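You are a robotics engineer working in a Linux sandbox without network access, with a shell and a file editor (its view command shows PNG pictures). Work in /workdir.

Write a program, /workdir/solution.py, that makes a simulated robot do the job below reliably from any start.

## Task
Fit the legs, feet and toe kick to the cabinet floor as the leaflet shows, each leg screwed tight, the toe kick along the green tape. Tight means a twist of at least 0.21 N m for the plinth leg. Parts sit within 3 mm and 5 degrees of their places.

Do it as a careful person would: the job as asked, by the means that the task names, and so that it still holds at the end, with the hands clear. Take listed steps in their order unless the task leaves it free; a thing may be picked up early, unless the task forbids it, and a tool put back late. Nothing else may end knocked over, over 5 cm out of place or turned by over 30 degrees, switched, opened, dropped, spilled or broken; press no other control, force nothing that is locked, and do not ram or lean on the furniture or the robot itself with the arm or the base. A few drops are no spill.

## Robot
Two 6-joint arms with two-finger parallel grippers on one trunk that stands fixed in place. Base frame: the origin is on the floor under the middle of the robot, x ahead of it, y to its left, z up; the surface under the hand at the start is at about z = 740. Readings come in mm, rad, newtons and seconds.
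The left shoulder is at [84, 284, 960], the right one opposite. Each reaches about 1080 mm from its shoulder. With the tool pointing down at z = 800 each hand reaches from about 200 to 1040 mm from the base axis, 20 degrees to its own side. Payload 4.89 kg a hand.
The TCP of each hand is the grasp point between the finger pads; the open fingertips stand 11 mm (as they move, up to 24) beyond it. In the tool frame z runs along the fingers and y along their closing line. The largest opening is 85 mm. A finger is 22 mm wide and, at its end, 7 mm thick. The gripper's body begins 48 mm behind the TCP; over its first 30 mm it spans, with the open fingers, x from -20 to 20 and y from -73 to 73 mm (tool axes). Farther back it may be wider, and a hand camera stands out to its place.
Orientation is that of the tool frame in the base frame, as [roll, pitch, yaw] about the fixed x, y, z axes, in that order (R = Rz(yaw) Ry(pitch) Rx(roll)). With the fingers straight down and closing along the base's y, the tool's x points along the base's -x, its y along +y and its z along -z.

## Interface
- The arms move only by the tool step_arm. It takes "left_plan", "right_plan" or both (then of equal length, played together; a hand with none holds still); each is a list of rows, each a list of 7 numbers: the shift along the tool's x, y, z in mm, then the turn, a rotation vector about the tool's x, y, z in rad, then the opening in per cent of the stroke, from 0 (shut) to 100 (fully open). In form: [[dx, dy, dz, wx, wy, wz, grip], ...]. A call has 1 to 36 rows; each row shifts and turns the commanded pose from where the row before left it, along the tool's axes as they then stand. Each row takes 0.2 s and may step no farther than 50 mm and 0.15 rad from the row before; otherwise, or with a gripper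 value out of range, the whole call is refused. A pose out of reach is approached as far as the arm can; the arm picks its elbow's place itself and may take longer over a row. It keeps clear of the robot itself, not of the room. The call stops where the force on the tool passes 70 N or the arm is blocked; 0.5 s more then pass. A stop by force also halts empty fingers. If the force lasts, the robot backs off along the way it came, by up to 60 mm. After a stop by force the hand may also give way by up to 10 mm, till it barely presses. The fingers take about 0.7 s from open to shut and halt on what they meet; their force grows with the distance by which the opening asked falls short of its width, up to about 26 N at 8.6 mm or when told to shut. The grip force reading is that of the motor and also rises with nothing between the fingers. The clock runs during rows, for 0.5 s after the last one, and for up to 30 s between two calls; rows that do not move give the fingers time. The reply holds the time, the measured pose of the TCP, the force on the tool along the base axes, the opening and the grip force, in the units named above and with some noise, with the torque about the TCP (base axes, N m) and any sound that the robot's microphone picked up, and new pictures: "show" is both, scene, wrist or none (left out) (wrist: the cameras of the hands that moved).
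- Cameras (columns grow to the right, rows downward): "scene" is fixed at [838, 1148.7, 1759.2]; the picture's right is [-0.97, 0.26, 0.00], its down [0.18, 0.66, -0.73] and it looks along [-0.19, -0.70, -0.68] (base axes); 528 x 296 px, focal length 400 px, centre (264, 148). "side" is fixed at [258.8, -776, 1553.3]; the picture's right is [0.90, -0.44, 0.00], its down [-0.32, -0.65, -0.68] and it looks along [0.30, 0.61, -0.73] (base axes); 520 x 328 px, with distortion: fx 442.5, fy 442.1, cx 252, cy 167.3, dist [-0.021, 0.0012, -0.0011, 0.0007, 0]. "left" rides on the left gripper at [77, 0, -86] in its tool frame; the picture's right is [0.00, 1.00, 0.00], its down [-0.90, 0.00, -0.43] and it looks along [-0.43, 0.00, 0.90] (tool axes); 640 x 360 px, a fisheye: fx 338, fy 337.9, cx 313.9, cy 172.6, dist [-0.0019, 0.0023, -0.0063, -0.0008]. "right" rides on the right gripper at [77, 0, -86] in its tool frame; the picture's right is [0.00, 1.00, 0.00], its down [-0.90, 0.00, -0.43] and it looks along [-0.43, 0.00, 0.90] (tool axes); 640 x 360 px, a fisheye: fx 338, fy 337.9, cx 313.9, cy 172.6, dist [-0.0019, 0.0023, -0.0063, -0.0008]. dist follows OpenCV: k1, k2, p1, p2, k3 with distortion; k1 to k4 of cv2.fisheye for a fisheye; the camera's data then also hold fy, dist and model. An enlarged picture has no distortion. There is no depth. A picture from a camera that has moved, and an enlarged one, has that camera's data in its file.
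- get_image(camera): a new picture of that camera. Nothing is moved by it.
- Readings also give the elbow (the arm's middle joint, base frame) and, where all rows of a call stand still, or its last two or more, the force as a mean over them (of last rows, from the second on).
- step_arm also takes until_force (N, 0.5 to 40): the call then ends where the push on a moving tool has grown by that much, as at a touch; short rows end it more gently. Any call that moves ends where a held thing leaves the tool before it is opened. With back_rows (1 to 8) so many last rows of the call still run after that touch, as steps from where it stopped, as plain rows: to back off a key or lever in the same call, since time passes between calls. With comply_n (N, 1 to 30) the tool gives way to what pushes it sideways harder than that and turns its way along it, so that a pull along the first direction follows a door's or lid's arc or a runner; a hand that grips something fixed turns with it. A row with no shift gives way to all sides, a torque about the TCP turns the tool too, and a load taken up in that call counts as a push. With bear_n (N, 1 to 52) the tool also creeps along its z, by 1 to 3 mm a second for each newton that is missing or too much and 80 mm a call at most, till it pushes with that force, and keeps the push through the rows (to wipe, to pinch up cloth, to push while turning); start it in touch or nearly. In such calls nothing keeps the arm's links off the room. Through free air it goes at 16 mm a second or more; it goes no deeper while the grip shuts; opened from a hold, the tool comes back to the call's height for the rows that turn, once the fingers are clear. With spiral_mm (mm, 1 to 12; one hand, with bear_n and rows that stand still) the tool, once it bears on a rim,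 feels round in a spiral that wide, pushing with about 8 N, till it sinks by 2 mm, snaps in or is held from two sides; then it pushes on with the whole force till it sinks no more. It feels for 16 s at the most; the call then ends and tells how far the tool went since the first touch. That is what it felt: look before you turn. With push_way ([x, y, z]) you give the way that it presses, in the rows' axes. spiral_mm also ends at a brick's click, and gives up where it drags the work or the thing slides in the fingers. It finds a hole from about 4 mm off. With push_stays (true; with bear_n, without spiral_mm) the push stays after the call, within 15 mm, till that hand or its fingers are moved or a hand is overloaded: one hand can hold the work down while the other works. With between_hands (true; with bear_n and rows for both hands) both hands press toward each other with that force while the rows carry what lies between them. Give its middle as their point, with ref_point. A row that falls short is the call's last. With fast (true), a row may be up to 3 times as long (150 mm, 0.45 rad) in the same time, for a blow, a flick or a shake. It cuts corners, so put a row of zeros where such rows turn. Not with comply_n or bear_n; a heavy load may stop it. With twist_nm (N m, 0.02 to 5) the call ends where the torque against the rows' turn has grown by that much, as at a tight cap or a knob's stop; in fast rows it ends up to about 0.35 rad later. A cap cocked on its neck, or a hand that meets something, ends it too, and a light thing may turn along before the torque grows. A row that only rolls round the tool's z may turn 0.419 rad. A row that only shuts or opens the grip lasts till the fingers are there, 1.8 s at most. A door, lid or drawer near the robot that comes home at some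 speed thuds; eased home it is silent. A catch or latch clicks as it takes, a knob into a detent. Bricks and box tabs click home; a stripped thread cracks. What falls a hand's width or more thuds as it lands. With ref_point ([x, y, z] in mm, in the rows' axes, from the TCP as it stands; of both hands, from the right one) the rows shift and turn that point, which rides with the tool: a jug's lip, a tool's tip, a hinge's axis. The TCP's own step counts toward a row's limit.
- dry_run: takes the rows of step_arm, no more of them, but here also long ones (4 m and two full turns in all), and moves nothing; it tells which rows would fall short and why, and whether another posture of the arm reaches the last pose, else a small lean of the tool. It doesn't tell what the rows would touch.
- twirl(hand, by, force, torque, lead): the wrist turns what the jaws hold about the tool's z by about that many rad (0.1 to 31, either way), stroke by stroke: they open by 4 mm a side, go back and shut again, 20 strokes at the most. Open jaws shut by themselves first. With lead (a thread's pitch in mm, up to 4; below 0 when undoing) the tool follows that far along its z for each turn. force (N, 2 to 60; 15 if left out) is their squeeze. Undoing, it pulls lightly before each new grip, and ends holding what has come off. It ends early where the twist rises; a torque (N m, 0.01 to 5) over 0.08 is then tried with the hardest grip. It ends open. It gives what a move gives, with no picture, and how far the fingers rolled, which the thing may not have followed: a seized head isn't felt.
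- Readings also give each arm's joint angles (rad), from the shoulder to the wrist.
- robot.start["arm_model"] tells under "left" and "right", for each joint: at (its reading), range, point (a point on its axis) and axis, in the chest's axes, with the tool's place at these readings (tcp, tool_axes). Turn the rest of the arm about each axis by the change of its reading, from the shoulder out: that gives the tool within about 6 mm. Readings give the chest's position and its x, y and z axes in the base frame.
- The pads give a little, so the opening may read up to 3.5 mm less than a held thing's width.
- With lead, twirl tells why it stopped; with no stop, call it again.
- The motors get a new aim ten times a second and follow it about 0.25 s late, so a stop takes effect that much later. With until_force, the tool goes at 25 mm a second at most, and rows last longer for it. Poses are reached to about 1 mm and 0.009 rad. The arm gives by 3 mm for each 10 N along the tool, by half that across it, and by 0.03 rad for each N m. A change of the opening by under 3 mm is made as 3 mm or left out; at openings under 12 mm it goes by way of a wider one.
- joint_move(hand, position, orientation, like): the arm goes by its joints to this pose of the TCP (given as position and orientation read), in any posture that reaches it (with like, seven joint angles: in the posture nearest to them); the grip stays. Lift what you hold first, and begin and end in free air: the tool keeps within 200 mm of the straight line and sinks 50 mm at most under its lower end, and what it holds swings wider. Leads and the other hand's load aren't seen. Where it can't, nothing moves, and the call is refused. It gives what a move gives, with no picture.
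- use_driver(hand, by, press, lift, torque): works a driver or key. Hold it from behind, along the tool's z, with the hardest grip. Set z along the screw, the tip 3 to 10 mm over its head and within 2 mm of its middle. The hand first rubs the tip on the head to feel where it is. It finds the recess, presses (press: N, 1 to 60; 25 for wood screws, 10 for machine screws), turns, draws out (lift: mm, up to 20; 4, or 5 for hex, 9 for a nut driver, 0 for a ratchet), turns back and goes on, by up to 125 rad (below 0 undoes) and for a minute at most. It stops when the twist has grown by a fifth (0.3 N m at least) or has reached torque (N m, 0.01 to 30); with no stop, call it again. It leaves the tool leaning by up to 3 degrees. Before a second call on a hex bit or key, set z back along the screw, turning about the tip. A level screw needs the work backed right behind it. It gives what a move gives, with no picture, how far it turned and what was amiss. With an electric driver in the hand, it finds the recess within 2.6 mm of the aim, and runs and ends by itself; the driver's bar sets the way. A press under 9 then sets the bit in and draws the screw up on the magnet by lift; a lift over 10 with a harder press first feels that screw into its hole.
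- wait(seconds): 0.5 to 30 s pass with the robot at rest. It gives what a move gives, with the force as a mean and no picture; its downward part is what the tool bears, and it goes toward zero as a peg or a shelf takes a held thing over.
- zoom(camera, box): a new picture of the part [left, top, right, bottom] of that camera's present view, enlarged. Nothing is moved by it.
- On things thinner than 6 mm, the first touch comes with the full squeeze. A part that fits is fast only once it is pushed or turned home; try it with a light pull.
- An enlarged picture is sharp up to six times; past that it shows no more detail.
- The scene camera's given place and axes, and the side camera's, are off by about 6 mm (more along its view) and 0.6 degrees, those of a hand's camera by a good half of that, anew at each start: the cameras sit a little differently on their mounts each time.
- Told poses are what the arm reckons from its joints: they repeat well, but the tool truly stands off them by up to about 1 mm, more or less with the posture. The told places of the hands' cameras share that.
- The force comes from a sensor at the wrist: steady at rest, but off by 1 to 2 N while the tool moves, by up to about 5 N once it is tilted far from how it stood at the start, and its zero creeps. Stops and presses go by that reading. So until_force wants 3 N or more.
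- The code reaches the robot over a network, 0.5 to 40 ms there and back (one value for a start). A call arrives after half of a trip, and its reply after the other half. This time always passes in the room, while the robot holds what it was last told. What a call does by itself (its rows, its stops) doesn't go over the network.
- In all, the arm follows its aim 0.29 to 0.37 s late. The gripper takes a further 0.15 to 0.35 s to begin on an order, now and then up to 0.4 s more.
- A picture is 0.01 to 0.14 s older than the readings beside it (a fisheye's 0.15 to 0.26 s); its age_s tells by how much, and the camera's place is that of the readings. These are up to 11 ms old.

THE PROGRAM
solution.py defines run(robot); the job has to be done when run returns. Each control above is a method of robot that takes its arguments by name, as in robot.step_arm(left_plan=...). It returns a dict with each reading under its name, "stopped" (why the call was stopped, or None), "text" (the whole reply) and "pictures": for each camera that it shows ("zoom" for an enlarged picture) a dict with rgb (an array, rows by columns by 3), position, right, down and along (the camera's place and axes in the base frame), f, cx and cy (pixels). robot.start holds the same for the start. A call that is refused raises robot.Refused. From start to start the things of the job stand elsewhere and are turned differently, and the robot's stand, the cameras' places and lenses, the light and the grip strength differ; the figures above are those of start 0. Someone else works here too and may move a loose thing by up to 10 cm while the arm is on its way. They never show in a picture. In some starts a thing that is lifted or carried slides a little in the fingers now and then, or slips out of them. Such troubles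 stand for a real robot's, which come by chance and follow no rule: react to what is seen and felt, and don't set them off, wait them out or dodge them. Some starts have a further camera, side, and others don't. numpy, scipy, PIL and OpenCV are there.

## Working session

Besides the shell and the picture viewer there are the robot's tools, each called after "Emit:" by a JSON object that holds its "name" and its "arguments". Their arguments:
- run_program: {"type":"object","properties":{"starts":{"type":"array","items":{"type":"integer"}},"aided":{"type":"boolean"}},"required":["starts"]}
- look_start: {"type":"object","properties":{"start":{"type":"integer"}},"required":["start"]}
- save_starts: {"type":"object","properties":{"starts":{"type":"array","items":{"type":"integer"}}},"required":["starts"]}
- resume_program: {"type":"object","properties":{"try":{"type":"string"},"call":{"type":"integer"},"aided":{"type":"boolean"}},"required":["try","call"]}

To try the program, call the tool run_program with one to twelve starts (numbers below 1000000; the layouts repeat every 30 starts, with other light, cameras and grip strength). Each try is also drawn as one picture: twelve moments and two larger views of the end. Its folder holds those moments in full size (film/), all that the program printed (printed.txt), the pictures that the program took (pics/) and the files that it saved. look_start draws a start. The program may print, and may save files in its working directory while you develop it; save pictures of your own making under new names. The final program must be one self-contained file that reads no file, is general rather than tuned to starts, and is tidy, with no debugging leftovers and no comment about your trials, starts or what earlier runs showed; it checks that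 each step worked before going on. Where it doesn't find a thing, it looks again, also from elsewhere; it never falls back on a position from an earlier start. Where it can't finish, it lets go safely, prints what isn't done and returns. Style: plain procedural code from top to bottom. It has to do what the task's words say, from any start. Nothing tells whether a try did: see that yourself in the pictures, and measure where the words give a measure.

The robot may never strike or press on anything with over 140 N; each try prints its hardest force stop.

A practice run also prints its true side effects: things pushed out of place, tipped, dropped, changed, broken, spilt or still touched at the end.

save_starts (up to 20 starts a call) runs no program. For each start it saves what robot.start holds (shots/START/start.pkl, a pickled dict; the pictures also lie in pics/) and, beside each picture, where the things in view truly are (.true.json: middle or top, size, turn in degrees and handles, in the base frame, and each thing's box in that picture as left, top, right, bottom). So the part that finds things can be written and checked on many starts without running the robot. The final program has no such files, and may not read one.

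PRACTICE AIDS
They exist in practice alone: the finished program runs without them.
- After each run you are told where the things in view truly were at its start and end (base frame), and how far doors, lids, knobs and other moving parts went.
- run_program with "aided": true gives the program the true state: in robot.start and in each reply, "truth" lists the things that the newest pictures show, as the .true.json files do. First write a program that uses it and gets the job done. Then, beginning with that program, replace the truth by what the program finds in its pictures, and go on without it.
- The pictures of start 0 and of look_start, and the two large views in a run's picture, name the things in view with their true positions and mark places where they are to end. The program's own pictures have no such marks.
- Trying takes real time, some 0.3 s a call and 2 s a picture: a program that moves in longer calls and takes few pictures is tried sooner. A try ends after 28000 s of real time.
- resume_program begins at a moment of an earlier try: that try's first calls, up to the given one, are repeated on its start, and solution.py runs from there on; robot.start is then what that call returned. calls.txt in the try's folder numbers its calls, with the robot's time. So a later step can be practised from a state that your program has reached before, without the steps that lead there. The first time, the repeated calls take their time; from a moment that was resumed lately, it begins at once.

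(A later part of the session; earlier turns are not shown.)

Emit:
{"name": "run_program", "arguments": {"starts": [63,64,65,66,67,68,69,70,71,72,73,74], "aided": true}}

```text
start 63: the program ran to its end; ended at 140 s after 63 calls; force stops 0; side effects: none; picture: runs/011_start63/film.png
truly, at the start (base frame, mm): leg socket middle [861.0, 176.0, 753.0], turned -5.0 degrees; glide foot middle [541.0, -86.0, 757.0], turned -140.0 degrees; leg socket middle [499.0, 367.0, 753.0], turned 87.0 degrees; glide foot middle [934.0, -281.0, 757.0], turned 88.0 degrees; leg socket middle [717.0, 310.0, 753.0], turned -85.0 degrees; glide foot middle [836.0, -23.0, 757.0], turned -20.0 degrees; leg socket middle [606.0, 506.0, 753.0], turned 33.0 degrees; glide foot middle [849.0, -150.0, 757.0], turned 149.0 degrees; toe kick hanger middle [667.0, -326.0, 748.0], turned 121.0 degrees; toe kick hanger middle [531.0, -220.0, 748.0], turned 71.0 degrees; toe kick board middle [740.0, -411.0, 794.0], turned 180.0 degrees; plinth leg middle [1053.0, 303.0, 756.0], turned -115.0 degrees; plinth leg middle [606.0, 325.0, 756.0], turned 0.0 degrees; plinth leg middle [606.0, 236.0, 756.0], turned 13.0 degrees; plinth leg middle [850.0, 87.0, 756.0], turned -26.0 degrees
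truly, at the end (base frame, mm): leg socket middle [861.0, 176.0, 753.0], turned -5.0 degrees; glide foot middle [541.0, -86.0, 757.0], turned -140.0 degrees; leg socket middle [499.0, 367.0, 753.0], turned 87.0 degrees; glide foot middle [934.0, -281.0, 757.0], turned 88.0 degrees; leg socket middle [717.0, 310.0, 753.0], turned -85.0 degrees; glide foot middle [836.0, -23.0, 757.0], turned -20.0 degrees; leg socket middle [606.0, 506.0, 753.0], turned 33.0 degrees; glide foot middle [849.0, -150.0, 757.0], turned 149.0 degrees; toe kick hanger middle [667.0, -326.0, 748.0], turned 121.0 degrees; toe kick hanger middle [531.0, -220.0, 748.0], turned 71.0 degrees; toe kick board middle [740.0, -411.0, 794.0], turned 180.0 degrees; plinth leg middle [1053.0, 303.0, 756.0], turned -115.0 degrees; plinth leg middle [606.0, 325.0, 756.0], turned 0.0 degrees; plinth leg middle [606.0, 236.0, 756.0], turned 13.0 degrees; plinth leg middle [850.0, 87.0, 756.0], turned -26.0 degrees; cabinet leg leaflet middle [1025.0, 11.0, 873.0], turned -94.0 degrees
[689.55  20.42 739.5    0.06   0.03   0.03] [ 0.77 -0.83  1.08 -0.06 -0.05  0.21]

start 64: the program ran to its end; ended at 140 s after 63 calls; force stops 0; side effects: none; picture: runs/011_start64/film.png
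truly, at the start (base frame, mm): leg socket middle [544.0, 298.0, 753.0], turned -155.0 degrees; glide foot middle [660.0, -245.0, 763.0], turned -90.0 degrees; leg socket middle [568.0, 518.0, 753.0], turned 29.0 degrees; glide foot middle [828.0, -299.0, 757.0], turned -9.0 degrees; leg socket middle [900.0, 349.0, 753.0], turned -104.0 degrees; glide foot middle [556.0, -331.0, 757.0], turned 12.0 degrees; leg socket middle [382.0, 387.0, 753.0], turned -149.0 degrees; glide foot middle [776.0, -170.0, 757.0], turned -70.0 degrees; toe kick hanger middle [553.0, -238.0, 748.0], turned 126.0 degrees; toe kick hanger middle [441.0, -306.0, 748.0], turned -167.0 degrees; toe kick board middle [715.0, -473.0, 790.0], turned -165.0 degrees; plinth leg middle [357.0, 186.0, 756.0], turned 84.0 degrees; plinth leg middle [443.0, 229.0, 783.0], turned 90.0 degrees; plinth leg middle [747.0, -27.0, 756.0], turned -96.0 degrees; plinth leg middle [688.0, 493.0, 756.0], turned 110.0 degrees
truly, at the end (base frame, mm): leg socket middle [544.0, 298.0, 753.0], turned -155.0 degrees; glide foot middle [660.0, -245.0, 763.0], turned -90.0 degrees; leg socket middle [568.0, 518.0, 753.0], turned 29.0 degrees; glide foot middle [828.0, -299.0, 757.0], turned -9.0 degrees; leg socket middle [900.0, 349.0, 753.0], turned -104.0 degrees; glide foot middle [556.0, -331.0, 757.0], turned 12.0 degrees; leg socket middle [382.0, 387.0, 753.0], turned -149.0 degrees; glide foot middle [776.0, -170.0, 757.0], turned -70.0 degrees; toe kick hanger middle [553.0, -238.0, 748.0], turned 126.0 degrees; toe kick hanger middle [441.0, -306.0, 748.0], turned -167.0 degrees; toe kick board middle [715.0, -473.0, 790.0], turned -165.0 degrees; plinth leg middle [357.0, 186.0, 756.0], turned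 84.0 degrees; plinth leg middle [443.0, 229.0, 783.0], turned 90.0 degrees; plinth leg middle [747.0, -27.0, 756.0], turned -96.0 degrees; plinth leg middle [688.0, 493.0, 756.0], turned 110.0 degrees; cabinet leg leaflet middle [929.0, 9.0, 873.0], turned -91.0 degrees
[588.9   19.69 739.62  -0.01   0.03   0.06] [ 0.18  0.27  0.35 -0.06 -0.07  0.27]

start 65: the program ran to its end; ended at 139 s after 63 calls; force stops 0; side effects: none; picture: runs/011_start65/film.png
truly, at the start (base frame, mm): leg socket middle [494.0, 296.0, 753.0], turned 97.0 degrees; glide foot middle [826.0, -78.0, 757.0], turned 112.0 degrees; leg socket middle [696.0, 445.0, 753.0], turned 155.0 degrees; glide foot middle [834.0, -265.0, 757.0], turned 93.0 degrees; leg socket middle [860.0, 402.0, 753.0], turned 180.0 degrees; glide foot middle [1024.0, -346.0, 757.0], turned 130.0 degrees; leg socket middle [730.0, 166.0, 753.0], turned 75.0 degrees; glide foot middle [629.0, -406.0, 757.0], turned 131.0 degrees; toe kick hanger middle [545.0, -294.0, 748.0], turned 57.0 degrees; toe kick hanger middle [1013.0, -444.0, 748.0], turned 68.0 degrees; toe kick board middle [657.0, -567.0, 790.0], turned -19.0 degrees; plinth leg middle [632.0, 169.0, 756.0], turned 97.0 degrees; plinth leg middle [666.0, 273.0, 756.0], turned 120.0 degrees; plinth leg middle [465.0, 151.0, 756.0], turned -127.0 degrees; plinth leg middle [947.0, 182.0, 756.0], turned -166.0 degrees
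truly, at the end (base frame, mm): leg socket middle [494.0, 296.0, 753.0], turned 97.0 degrees; glide foot middle [826.0, -78.0, 757.0], turned 112.0 degrees; leg socket middle [696.0, 445.0, 753.0], turned 155.0 degrees; glide foot middle [834.0, -265.0, 757.0], turned 93.0 degrees; leg socket middle [860.0, 402.0, 753.0], turned 180.0 degrees; glide foot middle [1024.0, -346.0, 757.0], turned 130.0 degrees; leg socket middle [730.0, 166.0, 753.0], turned 75.0 degrees; glide foot middle [629.0, -406.0, 757.0], turned 131.0 degrees; toe kick hanger middle [545.0, -294.0, 748.0], turned 57.0 degrees; toe kick hanger middle [1013.0, -444.0, 748.0], turned 68.0 degrees; toe kick board middle [657.0, -567.0, 790.0], turned -19.0 degrees; plinth leg middle [632.0, 169.0, 756.0], turned 97.0 degrees; plinth leg middle [666.0, 273.0, 756.0], turned 120.0 degrees; plinth leg middle [465.0, 151.0, 756.0], turned -127.0 degrees; plinth leg middle [947.0, 182.0, 756.0], turned -166.0 degrees; cabinet leg leaflet middle [1022.0, -76.0, 873.0], turned -93.0 degrees
[688.74 -80.   739.39   0.01   0.13  -0.23] [ 0.45 -0.31  0.44 -0.02 -0.05  0.05]

start 66: the program ran to its end; ended at 142 s after 63 calls; force stops 0; side effects: none; picture: runs/011_start66/film.png
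truly, at the start (base frame, mm): leg socket middle [401.0, 236.0, 753.0], turned -141.0 degrees; glide foot middle [451.0, -110.0, 757.0], turned 76.0 degrees; leg socket middle [521.0, 434.0, 753.0], turned 102.0 degrees; glide foot middle [827.0, -216.0, 757.0], turned -114.0 degrees; leg socket middle [571.0, 242.0, 753.0], turned 118.0 degrees; glide foot middle [467.0, -224.0, 757.0], turned 2.0 degrees; leg socket middle [599.0, 400.0, 753.0], turned -103.0 degrees; glide foot middle [482.0, -330.0, 757.0], turned -1.0 degrees; toe kick hanger middle [564.0, -313.0, 748.0], turned 57.0 degrees; toe kick hanger middle [566.0, -556.0, 748.0], turned 137.0 degrees; toe kick board middle [640.0, -461.0, 794.0], turned 180.0 degrees; plinth leg middle [704.0, 178.0, 756.0], turned -165.0 degrees; plinth leg middle [742.0, 113.0, 756.0], turned 79.0 degrees; plinth leg middle [696.0, 395.0, 756.0], turned -169.0 degrees; plinth leg middle [667.0, 505.0, 756.0], turned 60.0 degrees; cabinet leg leaflet middle [917.0, 98.0, 873.0], turned -99.0 degrees
truly, at the end (base frame, mm): leg socket middle [401.0, 236.0, 753.0], turned -141.0 degrees; glide foot middle [451.0, -110.0, 757.0], turned 76.0 degrees; leg socket middle [521.0, 434.0, 753.0], turned 102.0 degrees; glide foot middle [827.0, -216.0, 757.0], turned -114.0 degrees; leg socket middle [571.0, 242.0, 753.0], turned 118.0 degrees; glide foot middle [467.0, -224.0, 757.0], turned 2.0 degrees; leg socket middle [599.0, 400.0, 753.0], turned -103.0 degrees; glide foot middle [482.0, -330.0, 757.0], turned -1.0 degrees; toe kick hanger middle [564.0, -313.0, 748.0], turned 57.0 degrees; toe kick hanger middle [566.0, -556.0, 748.0], turned 137.0 degrees; toe kick board middle [640.0, -461.0, 794.0], turned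 180.0 degrees; plinth leg middle [704.0, 178.0, 756.0], turned -165.0 degrees; plinth leg middle [742.0, 113.0, 756.0], turned 79.0 degrees; plinth leg middle [696.0, 395.0, 756.0], turned -169.0 degrees; plinth leg middle [667.0, 505.0, 756.0], turned 60.0 degrees; cabinet leg leaflet middle [917.0, 98.0, 873.0], turned -99.0 degrees
[589.24 -29.75 740.13   0.14   0.04  -0.17] [-0.2   1.23 -0.31  0.08 -0.05 -0.21]

start 67: the program ran to its end; ended at 138 s after 63 calls; force stops 0; side effects: none; picture: runs/011_start67/film.png
truly, at the start (base frame, mm): leg socket middle [410.0, 128.0, 753.0], turned -164.0 degrees; glide foot middle [461.0, -329.0, 757.0], turned -140.0 degrees; leg socket middle [534.0, 325.0, 753.0], turned -52.0 degrees; glide foot middle [584.0, -617.0, 757.0], turned 40.0 degrees; leg socket middle [779.0, 28.0, 753.0], turned 110.0 degrees; glide foot middle [569.0, -355.0, 757.0], turned -62.0 degrees; leg socket middle [464.0, 222.0, 753.0], turned 2.0 degrees; glide foot middle [809.0, -457.0, 757.0], turned 64.0 degrees; toe kick hanger middle [754.0, -189.0, 748.0], turned -110.0 degrees; toe kick hanger middle [522.0, -436.0, 748.0], turned 88.0 degrees; toe kick board middle [640.0, -511.0, 794.0], turned 180.0 degrees; plinth leg middle [902.0, 199.0, 756.0], turned 108.0 degrees; plinth leg middle [634.0, 150.0, 756.0], turned -23.0 degrees; plinth leg middle [774.0, 414.0, 756.0], turned -146.0 degrees; plinth leg middle [653.0, 410.0, 756.0], turned -59.0 degrees
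truly, at the end (base frame, mm): leg socket middle [410.0, 128.0, 753.0], turned -164.0 degrees; glide foot middle [461.0, -329.0, 757.0], turned -140.0 degrees; leg socket middle [534.0, 325.0, 753.0], turned -52.0 degrees; glide foot middle [584.0, -617.0, 757.0], turned 40.0 degrees; leg socket middle [779.0, 28.0, 753.0], turned 110.0 degrees; glide foot middle [569.0, -355.0, 757.0], turned -62.0 degrees; leg socket middle [464.0, 222.0, 753.0], turned 2.0 degrees; glide foot middle [809.0, -457.0, 757.0], turned 64.0 degrees; toe kick hanger middle [754.0, -189.0, 748.0], turned -110.0 degrees; toe kick hanger middle [522.0, -436.0, 748.0], turned 88.0 degrees; toe kick board middle [640.0, -511.0, 794.0], turned 180.0 degrees; plinth leg middle [902.0, 199.0, 756.0], turned 108.0 degrees; plinth leg middle [634.0, 150.0, 756.0], turned -23.0 degrees; plinth leg middle [774.0, 414.0, 756.0], turned -146.0 degrees; plinth leg middle [653.0, 410.0, 756.0], turned -59.0 degrees; cabinet leg leaflet middle [950.0, -103.0, 873.0], turned -88.0 degrees
[590.25 -80.46 739.45   0.01  -0.11  -0.08] [-0.59  0.29 -0.18  0.06  0.06 -0.27]

start 68: the program ran to its end; ended at 138 s after 63 calls; force stops 0; side effects: none; picture: runs/011_start68/film.png
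truly, at the start (base frame, mm): leg socket middle [824.0, 438.0, 753.0], turned -24.0 degrees; glide foot middle [581.0, -311.0, 757.0], turned -93.0 degrees; leg socket middle [327.0, 116.0, 753.0], turned 59.0 degrees; glide foot middle [791.0, -155.0, 757.0], turned 79.0 degrees; leg socket middle [773.0, 196.0, 753.0], turned 131.0 degrees; glide foot middle [745.0, -44.0, 757.0], turned -95.0 degrees; leg socket middle [592.0, 446.0, 753.0], turned -49.0 degrees; glide foot middle [533.0, -520.0, 757.0], turned -41.0 degrees; toe kick hanger middle [531.0, -224.0, 748.0], turned 24.0 degrees; toe kick hanger middle [868.0, -329.0, 748.0], turned -85.0 degrees; toe kick board middle [640.0, -411.0, 794.0], turned 180.0 degrees; plinth leg middle [331.0, 217.0, 756.0], turned 49.0 degrees; plinth leg middle [935.0, 273.0, 756.0], turned 124.0 degrees; plinth leg middle [483.0, 385.0, 756.0], turned 88.0 degrees; plinth leg middle [697.0, 467.0, 756.0], turned 121.0 degrees; cabinet leg leaflet middle [954.0, -8.0, 873.0], turned -87.0 degrees
truly, at the end (base frame, mm): leg socket middle [824.0, 438.0, 753.0], turned -24.0 degrees; glide foot middle [581.0, -311.0, 757.0], turned -93.0 degrees; leg socket middle [327.0, 116.0, 753.0], turned 59.0 degrees; glide foot middle [791.0, -155.0, 757.0], turned 79.0 degrees; leg socket middle [773.0, 196.0, 753.0], turned 131.0 degrees; glide foot middle [745.0, -44.0, 757.0], turned -95.0 degrees; leg socket middle [592.0, 446.0, 753.0], turned -49.0 degrees; glide foot middle [533.0, -520.0, 757.0], turned -41.0 degrees; toe kick hanger middle [531.0, -224.0, 748.0], turned 24.0 degrees; toe kick hanger middle [868.0, -329.0, 748.0], turned -85.0 degrees; toe kick board middle [640.0, -411.0, 794.0], turned 180.0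 degrees; plinth leg middle [331.0, 217.0, 756.0], turned 49.0 degrees; plinth leg middle [935.0, 273.0, 756.0], turned 124.0 degrees; plinth leg middle [483.0, 385.0, 756.0], turned 88.0 degrees; plinth leg middle [697.0, 467.0, 756.0], turned 121.0 degrees; cabinet leg leaflet middle [954.0, -8.0, 873.0], turned -87.0 degrees
[589.92  20.09 740.31   0.05  -0.07   0.13] [ 0.04  1.33 -0.5   0.17  0.01 -0.27]

start 69: the program ran to its end; ended at 139 s after 63 calls; force stops 0; side effects: none; picture: runs/011_start69/film.png
truly, at the start (base frame, mm): leg socket middle [645.0, 304.0, 753.0], turned -111.0 degrees; glide foot middle [362.0, -253.0, 757.0], turned 162.0 degrees; leg socket middle [382.0, 200.0, 753.0], turned 80.0 degrees; glide foot middle [738.0, -328.0, 757.0], turned -177.0 degrees; leg socket middle [494.0, 155.0, 753.0], turned -4.0 degrees; glide foot middle [838.0, -395.0, 757.0], turned -151.0 degrees; leg socket middle [787.0, 0.0, 753.0], turned -120.0 degrees; glide foot middle [741.0, -540.0, 757.0], turned 146.0 degrees; toe kick hanger middle [444.0, -395.0, 748.0], turned 67.0 degrees; toe kick hanger middle [533.0, -458.0, 748.0], turned 80.0 degrees; toe kick board middle [573.0, -651.0, 790.0], turned 178.0 degrees; plinth leg middle [387.0, -18.0, 756.0], turned 172.0 degrees; plinth leg middle [729.0, 88.0, 756.0], turned -172.0 degrees; plinth leg middle [778.0, -95.0, 756.0], turned 30.0 degrees; plinth leg middle [654.0, 72.0, 783.0], turned 28.0 degrees
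truly, at the end (base frame, mm): leg socket middle [645.0, 304.0, 753.0], turned -111.0 degrees; glide foot middle [362.0, -253.0, 757.0], turned 162.0 degrees; leg socket middle [382.0, 200.0, 753.0], turned 80.0 degrees; glide foot middle [738.0, -328.0, 757.0], turned -177.0 degrees; leg socket middle [494.0, 155.0, 753.0], turned -4.0 degrees; glide foot middle [838.0, -395.0, 757.0], turned -151.0 degrees; leg socket middle [787.0, 0.0, 753.0], turned -120.0 degrees; glide foot middle [741.0, -540.0, 757.0], turned 146.0 degrees; toe kick hanger middle [444.0, -395.0, 748.0], turned 67.0 degrees; toe kick hanger middle [533.0, -458.0, 748.0], turned 80.0 degrees; toe kick board middle [573.0, -651.0, 790.0], turned 178.0 degrees; plinth leg middle [387.0, -18.0, 756.0], turned 172.0 degrees; plinth leg middle [729.0, 88.0, 756.0], turned -172.0 degrees; plinth leg middle [778.0, -95.0, 756.0], turned 30.0 degrees; plinth leg middle [654.0, 72.0, 783.0], turned 28.0 degrees; cabinet leg leaflet middle [952.0, -85.0, 873.0], turned -94.0 degrees
[ 589.15 -130.07  740.03    0.01    0.05    0.02] [ 0.27  0.32 -0.7  -0.02 -0.    0.21]

start 70: the program ran to its end; ended at 140 s after 63 calls; force stops 0; side effects: none; picture: runs/011_start70/film.png
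truly, at the start (base frame, mm): leg socket middle [428.0, 260.0, 753.0], turned -98.0 degrees; glide foot middle [809.0, -466.0, 757.0], turned 45.0 degrees; leg socket middle [534.0, 403.0, 753.0], turned -153.0 degrees; glide foot middle [782.0, -148.0, 757.0], turned 36.0 degrees; leg socket middle [597.0, 118.0, 753.0], turned -93.0 degrees; glide foot middle [786.0, -341.0, 757.0], turned -67.0 degrees; leg socket middle [519.0, 246.0, 753.0], turned -119.0 degrees; glide foot middle [653.0, -688.0, 757.0], turned 109.0 degrees; toe kick hanger middle [412.0, -321.0, 748.0], turned -153.0 degrees; toe kick hanger middle [445.0, -457.0, 748.0], turned -96.0 degrees; toe kick board middle [640.0, -561.0, 794.0], turned 180.0 degrees; plinth leg middle [422.0, 83.0, 756.0], turned -132.0 degrees; plinth leg middle [698.0, 300.0, 756.0], turned -18.0 degrees; plinth leg middle [893.0, 313.0, 756.0], turned 93.0 degrees; plinth leg middle [776.0, 95.0, 756.0], turned -175.0 degrees; cabinet leg leaflet middle [951.0, -154.0, 873.0], turned -92.0 degrees
truly, at the end (base frame, mm): leg socket middle [428.0, 260.0, 753.0], turned -98.0 degrees; glide foot middle [809.0, -466.0, 757.0], turned 45.0 degrees; leg socket middle [534.0, 403.0, 753.0], turned -153.0 degrees; glide foot middle [782.0, -148.0, 757.0], turned 36.0 degrees; leg socket middle [597.0, 118.0, 753.0], turned -93.0 degrees; glide foot middle [786.0, -341.0, 757.0], turned -67.0 degrees; leg socket middle [519.0, 246.0, 753.0], turned -119.0 degrees; glide foot middle [653.0, -688.0, 757.0], turned 109.0 degrees; toe kick hanger middle [412.0, -321.0, 748.0], turned -153.0 degrees; toe kick hanger middle [445.0, -457.0, 748.0], turned -96.0 degrees; toe kick board middle [640.0, -561.0, 794.0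], turned 180.0 degrees; plinth leg middle [422.0, 83.0, 756.0], turned -132.0 degrees; plinth leg middle [698.0, 300.0, 756.0], turned -18.0 degrees; plinth leg middle [893.0, 313.0, 756.0], turned 93.0 degrees; plinth leg middle [776.0, 95.0, 756.0], turned -175.0 degrees; cabinet leg leaflet middle [951.0, -154.0, 873.0], turned -92.0 degrees
[ 589.14 -130.17  739.34    0.04    0.05   -0.2 ] [ 0.4   0.54  0.64  0.03 -0.02 -0.01]

start 71: the program ran to its end; ended at 140 s after 63 calls; force stops 0; side effects: none; picture: runs/011_start71/film.png
truly, at the start (base frame, mm): leg socket middle [538.0, 339.0, 753.0], turned 22.0 degrees; glide foot middle [939.0, -247.0, 757.0], turned 17.0 degrees; leg socket middle [558.0, 433.0, 753.0], turned 165.0 degrees; glide foot middle [369.0, -172.0, 757.0], turned -90.0 degrees; leg socket middle [599.0, 225.0, 753.0], turned -80.0 degrees; glide foot middle [739.0, -13.0, 757.0], turned -147.0 degrees; leg socket middle [334.0, 36.0, 753.0], turned 39.0 degrees; glide foot middle [748.0, -161.0, 757.0], turned 140.0 degrees; toe kick hanger middle [861.0, -352.0, 748.0], turned 2.0 degrees; toe kick hanger middle [556.0, -597.0, 748.0], turned -62.0 degrees; toe kick board middle [570.0, -429.0, 790.0], turned -180.0 degrees; plinth leg middle [803.0, 57.0, 756.0], turned 96.0 degrees; plinth leg middle [843.0, 347.0, 756.0], turned 103.0 degrees; plinth leg middle [659.0, 475.0, 756.0], turned -76.0 degrees; plinth leg middle [772.0, 191.0, 756.0], turned 8.0 degrees
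truly, at the end (base frame, mm): leg socket middle [538.0, 339.0, 753.0], turned 22.0 degrees; glide foot middle [939.0, -247.0, 757.0], turned 17.0 degrees; leg socket middle [558.0, 433.0, 753.0], turned 165.0 degrees; glide foot middle [369.0, -172.0, 757.0], turned -90.0 degrees; leg socket middle [599.0, 225.0, 753.0], turned -80.0 degrees; glide foot middle [739.0, -13.0, 757.0], turned -147.0 degrees; leg socket middle [334.0, 36.0, 753.0], turned 39.0 degrees; glide foot middle [748.0, -161.0, 757.0], turned 140.0 degrees; toe kick hanger middle [861.0, -352.0, 748.0], turned 2.0 degrees; toe kick hanger middle [556.0, -597.0, 748.0], turned -62.0 degrees; toe kick board middle [570.0, -429.0, 790.0], turned -180.0 degrees; plinth leg middle [803.0, 57.0, 756.0], turned 96.0 degrees; plinth leg middle [843.0, 347.0, 756.0], turned 103.0 degrees; plinth leg middle [659.0, 475.0, 756.0], turned -76.0 degrees; plinth leg middle [772.0, 191.0, 756.0], turned 8.0 degrees; cabinet leg leaflet middle [952.0, 18.0, 873.0], turned -89.0 degrees
[589.19 -29.81 739.05   0.03   0.07  -0.1 ] [-0.07 -0.18 -0.03 -0.02 -0.01  0.12]

start 72: the program ran to its end; ended at 136 s after 63 calls; force stops 0; side effects: none; picture: runs/011_start72/film.png
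truly, at the start (base frame, mm): leg socket middle [620.0, 179.0, 753.0], turned 161.0 degrees; glide foot middle [857.0, -614.0, 757.0], turned 101.0 degrees; leg socket middle [663.0, 386.0, 753.0], turned -117.0 degrees; glide foot middle [901.0, -155.0, 757.0], turned -81.0 degrees; leg socket middle [939.0, 88.0, 753.0], turned -132.0 degrees; glide foot middle [593.0, -201.0, 757.0], turned -35.0 degrees; leg socket middle [869.0, 449.0, 753.0], turned 45.0 degrees; glide foot middle [819.0, -274.0, 757.0], turned -3.0 degrees; toe kick hanger middle [1002.0, -350.0, 748.0], turned -143.0 degrees; toe kick hanger middle [638.0, -337.0, 748.0], turned 117.0 degrees; toe kick board middle [790.0, -511.0, 794.0], turned 180.0 degrees; plinth leg middle [691.0, 278.0, 756.0], turned -53.0 degrees; plinth leg middle [720.0, 206.0, 756.0], turned 47.0 degrees; plinth leg middle [514.0, 221.0, 756.0], turned -115.0 degrees; plinth leg middle [532.0, 340.0, 756.0], turned 22.0 degrees
truly, at the end (base frame, mm): leg socket middle [620.0, 179.0, 753.0], turned 161.0 degrees; glide foot middle [857.0, -614.0, 757.0], turned 101.0 degrees; leg socket middle [663.0, 386.0, 753.0], turned -117.0 degrees; glide foot middle [901.0, -155.0, 757.0], turned -81.0 degrees; leg socket middle [939.0, 88.0, 753.0], turned -132.0 degrees; glide foot middle [593.0, -201.0, 757.0], turned -35.0 degrees; leg socket middle [869.0, 449.0, 753.0], turned 45.0 degrees; glide foot middle [819.0, -274.0, 757.0], turned -3.0 degrees; toe kick hanger middle [1002.0, -350.0, 748.0], turned -143.0 degrees; toe kick hanger middle [638.0, -337.0, 748.0], turned 117.0 degrees; toe kick board middle [790.0, -511.0, 794.0], turned 180.0 degrees; plinth leg middle [691.0, 278.0, 756.0], turned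 -53.0 degrees; plinth leg middle [720.0, 206.0, 756.0], turned 47.0 degrees; plinth leg middle [514.0, 221.0, 756.0], turned -115.0 degrees; plinth leg middle [532.0, 340.0, 756.0], turned 22.0 degrees; cabinet leg leaflet middle [1103.0, 9.0, 873.0], turned -90.0 degrees
[739.24 -79.4  738.11   0.06   0.08   0.1 ] [-0.07 -0.69  1.49 -0.07 -0.08  0.07]

start 73: the program ran to its end; ended at 140 s after 63 calls; force stops 0; side effects: none; picture: runs/011_start73/film.png
truly, at the start (base frame, mm): leg socket middle [479.0, 263.0, 753.0], turned -3.0 degrees; glide foot middle [903.0, -73.0, 757.0], turned -93.0 degrees; leg socket middle [458.0, 417.0, 753.0], turned 1.0 degrees; glide foot middle [615.0, -317.0, 757.0], turned 101.0 degrees; leg socket middle [667.0, 249.0, 753.0], turned -68.0 degrees; glide foot middle [460.0, -345.0, 757.0], turned 117.0 degrees; leg socket middle [650.0, 429.0, 753.0], turned 72.0 degrees; glide foot middle [953.0, -322.0, 757.0], turned -147.0 degrees; toe kick hanger middle [873.0, -165.0, 748.0], turned -75.0 degrees; toe kick hanger middle [486.0, -84.0, 748.0], turned 132.0 degrees; toe kick board middle [740.0, -461.0, 794.0], turned 180.0 degrees; plinth leg middle [982.0, 237.0, 756.0], turned -105.0 degrees; plinth leg middle [890.0, 184.0, 756.0], turned -7.0 degrees; plinth leg middle [834.0, 112.0, 756.0], turned 0.0 degrees; plinth leg middle [900.0, 99.0, 756.0], turned -115.0 degrees
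truly, at the end (base frame, mm): leg socket middle [479.0, 263.0, 753.0], turned -3.0 degrees; glide foot middle [903.0, -73.0, 757.0], turned -93.0 degrees; leg socket middle [458.0, 417.0, 753.0], turned 1.0 degrees; glide foot middle [615.0, -317.0, 757.0], turned 101.0 degrees; leg socket middle [667.0, 249.0, 753.0], turned -68.0 degrees; glide foot middle [460.0, -345.0, 757.0], turned 117.0 degrees; leg socket middle [650.0, 429.0, 753.0], turned 72.0 degrees; glide foot middle [953.0, -322.0, 757.0], turned -147.0 degrees; toe kick hanger middle [873.0, -165.0, 748.0], turned -75.0 degrees; toe kick hanger middle [486.0, -84.0, 748.0], turned 132.0 degrees; toe kick board middle [740.0, -461.0, 794.0], turned 180.0 degrees; plinth leg middle [982.0, 237.0, 756.0], turned -105.0 degrees; plinth leg middle [890.0, 184.0, 756.0], turned -7.0 degrees; plinth leg middle [834.0, 112.0, 756.0], turned 0.0 degrees; plinth leg middle [900.0, 99.0, 756.0], turned -115.0 degrees; cabinet leg leaflet middle [1058.0, -42.0, 873.0], turned -88.0 degrees
[689.53 -29.86 740.31  -0.11   0.07   0.75] [-0.56 -0.53 -0.7   0.02 -0.02 -0.28]

start 74: the program ran to its end; ended at 138 s after 63 calls; force stops 0; side effects: none; picture: runs/011_start74/film.png
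truly, at the start (base frame, mm): leg socket middle [393.0, 204.0, 753.0], turned -49.0 degrees; glide foot middle [753.0, -56.0, 757.0], turned 146.0 degrees; leg socket middle [531.0, 399.0, 753.0], turned -89.0 degrees; glide foot middle [662.0, -475.0, 761.0], turned 29.0 degrees; leg socket middle [413.0, 351.0, 753.0], turned -146.0 degrees; glide foot middle [800.0, -447.0, 757.0], turned 41.0 degrees; leg socket middle [683.0, 474.0, 753.0], turned -131.0 degrees; glide foot middle [740.0, -208.0, 757.0], turned -157.0 degrees; toe kick hanger middle [352.0, -337.0, 748.0], turned -95.0 degrees; toe kick hanger middle [328.0, -164.0, 748.0], turned 79.0 degrees; toe kick board middle [686.0, -587.0, 790.0], turned -15.0 degrees; plinth leg middle [621.0, 337.0, 756.0], turned -124.0 degrees; plinth leg middle [753.0, 115.0, 756.0], turned 58.0 degrees; plinth leg middle [692.0, 188.0, 756.0], turned -4.0 degrees; plinth leg middle [830.0, 406.0, 756.0], turned 171.0 degrees
truly, at the end (base frame, mm): leg socket middle [393.0, 204.0, 753.0], turned -49.0 degrees; glide foot middle [753.0, -56.0, 757.0], turned 146.0 degrees; leg socket middle [531.0, 399.0, 753.0], turned -89.0 degrees; glide foot middle [662.0, -475.0, 761.0], turned 29.0 degrees; leg socket middle [413.0, 351.0, 753.0], turned -146.0 degrees; glide foot middle [800.0, -447.0, 757.0], turned 41.0 degrees; leg socket middle [683.0, 474.0, 753.0], turned -131.0 degrees; glide foot middle [740.0, -208.0, 757.0], turned -157.0 degrees; toe kick hanger middle [352.0, -337.0, 748.0], turned -95.0 degrees; toe kick hanger middle [328.0, -164.0, 748.0], turned 79.0 degrees; toe kick board middle [686.0, -587.0, 790.0], turned -15.0 degrees; plinth leg middle [621.0, 337.0, 756.0], turned -124.0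 degrees; plinth leg middle [753.0, 115.0, 756.0], turned 58.0 degrees; plinth leg middle [692.0, 188.0, 756.0], turned -4.0 degrees; plinth leg middle [830.0, 406.0, 756.0], turned 171.0 degrees; cabinet leg leaflet middle [964.0, -33.0, 873.0], turned -90.0 degrees
[589.26 -29.72 739.63  -0.02   0.01   0.2 ] [-0.34 -0.67 -0.2  -0.03  0.02 -0.03]
```

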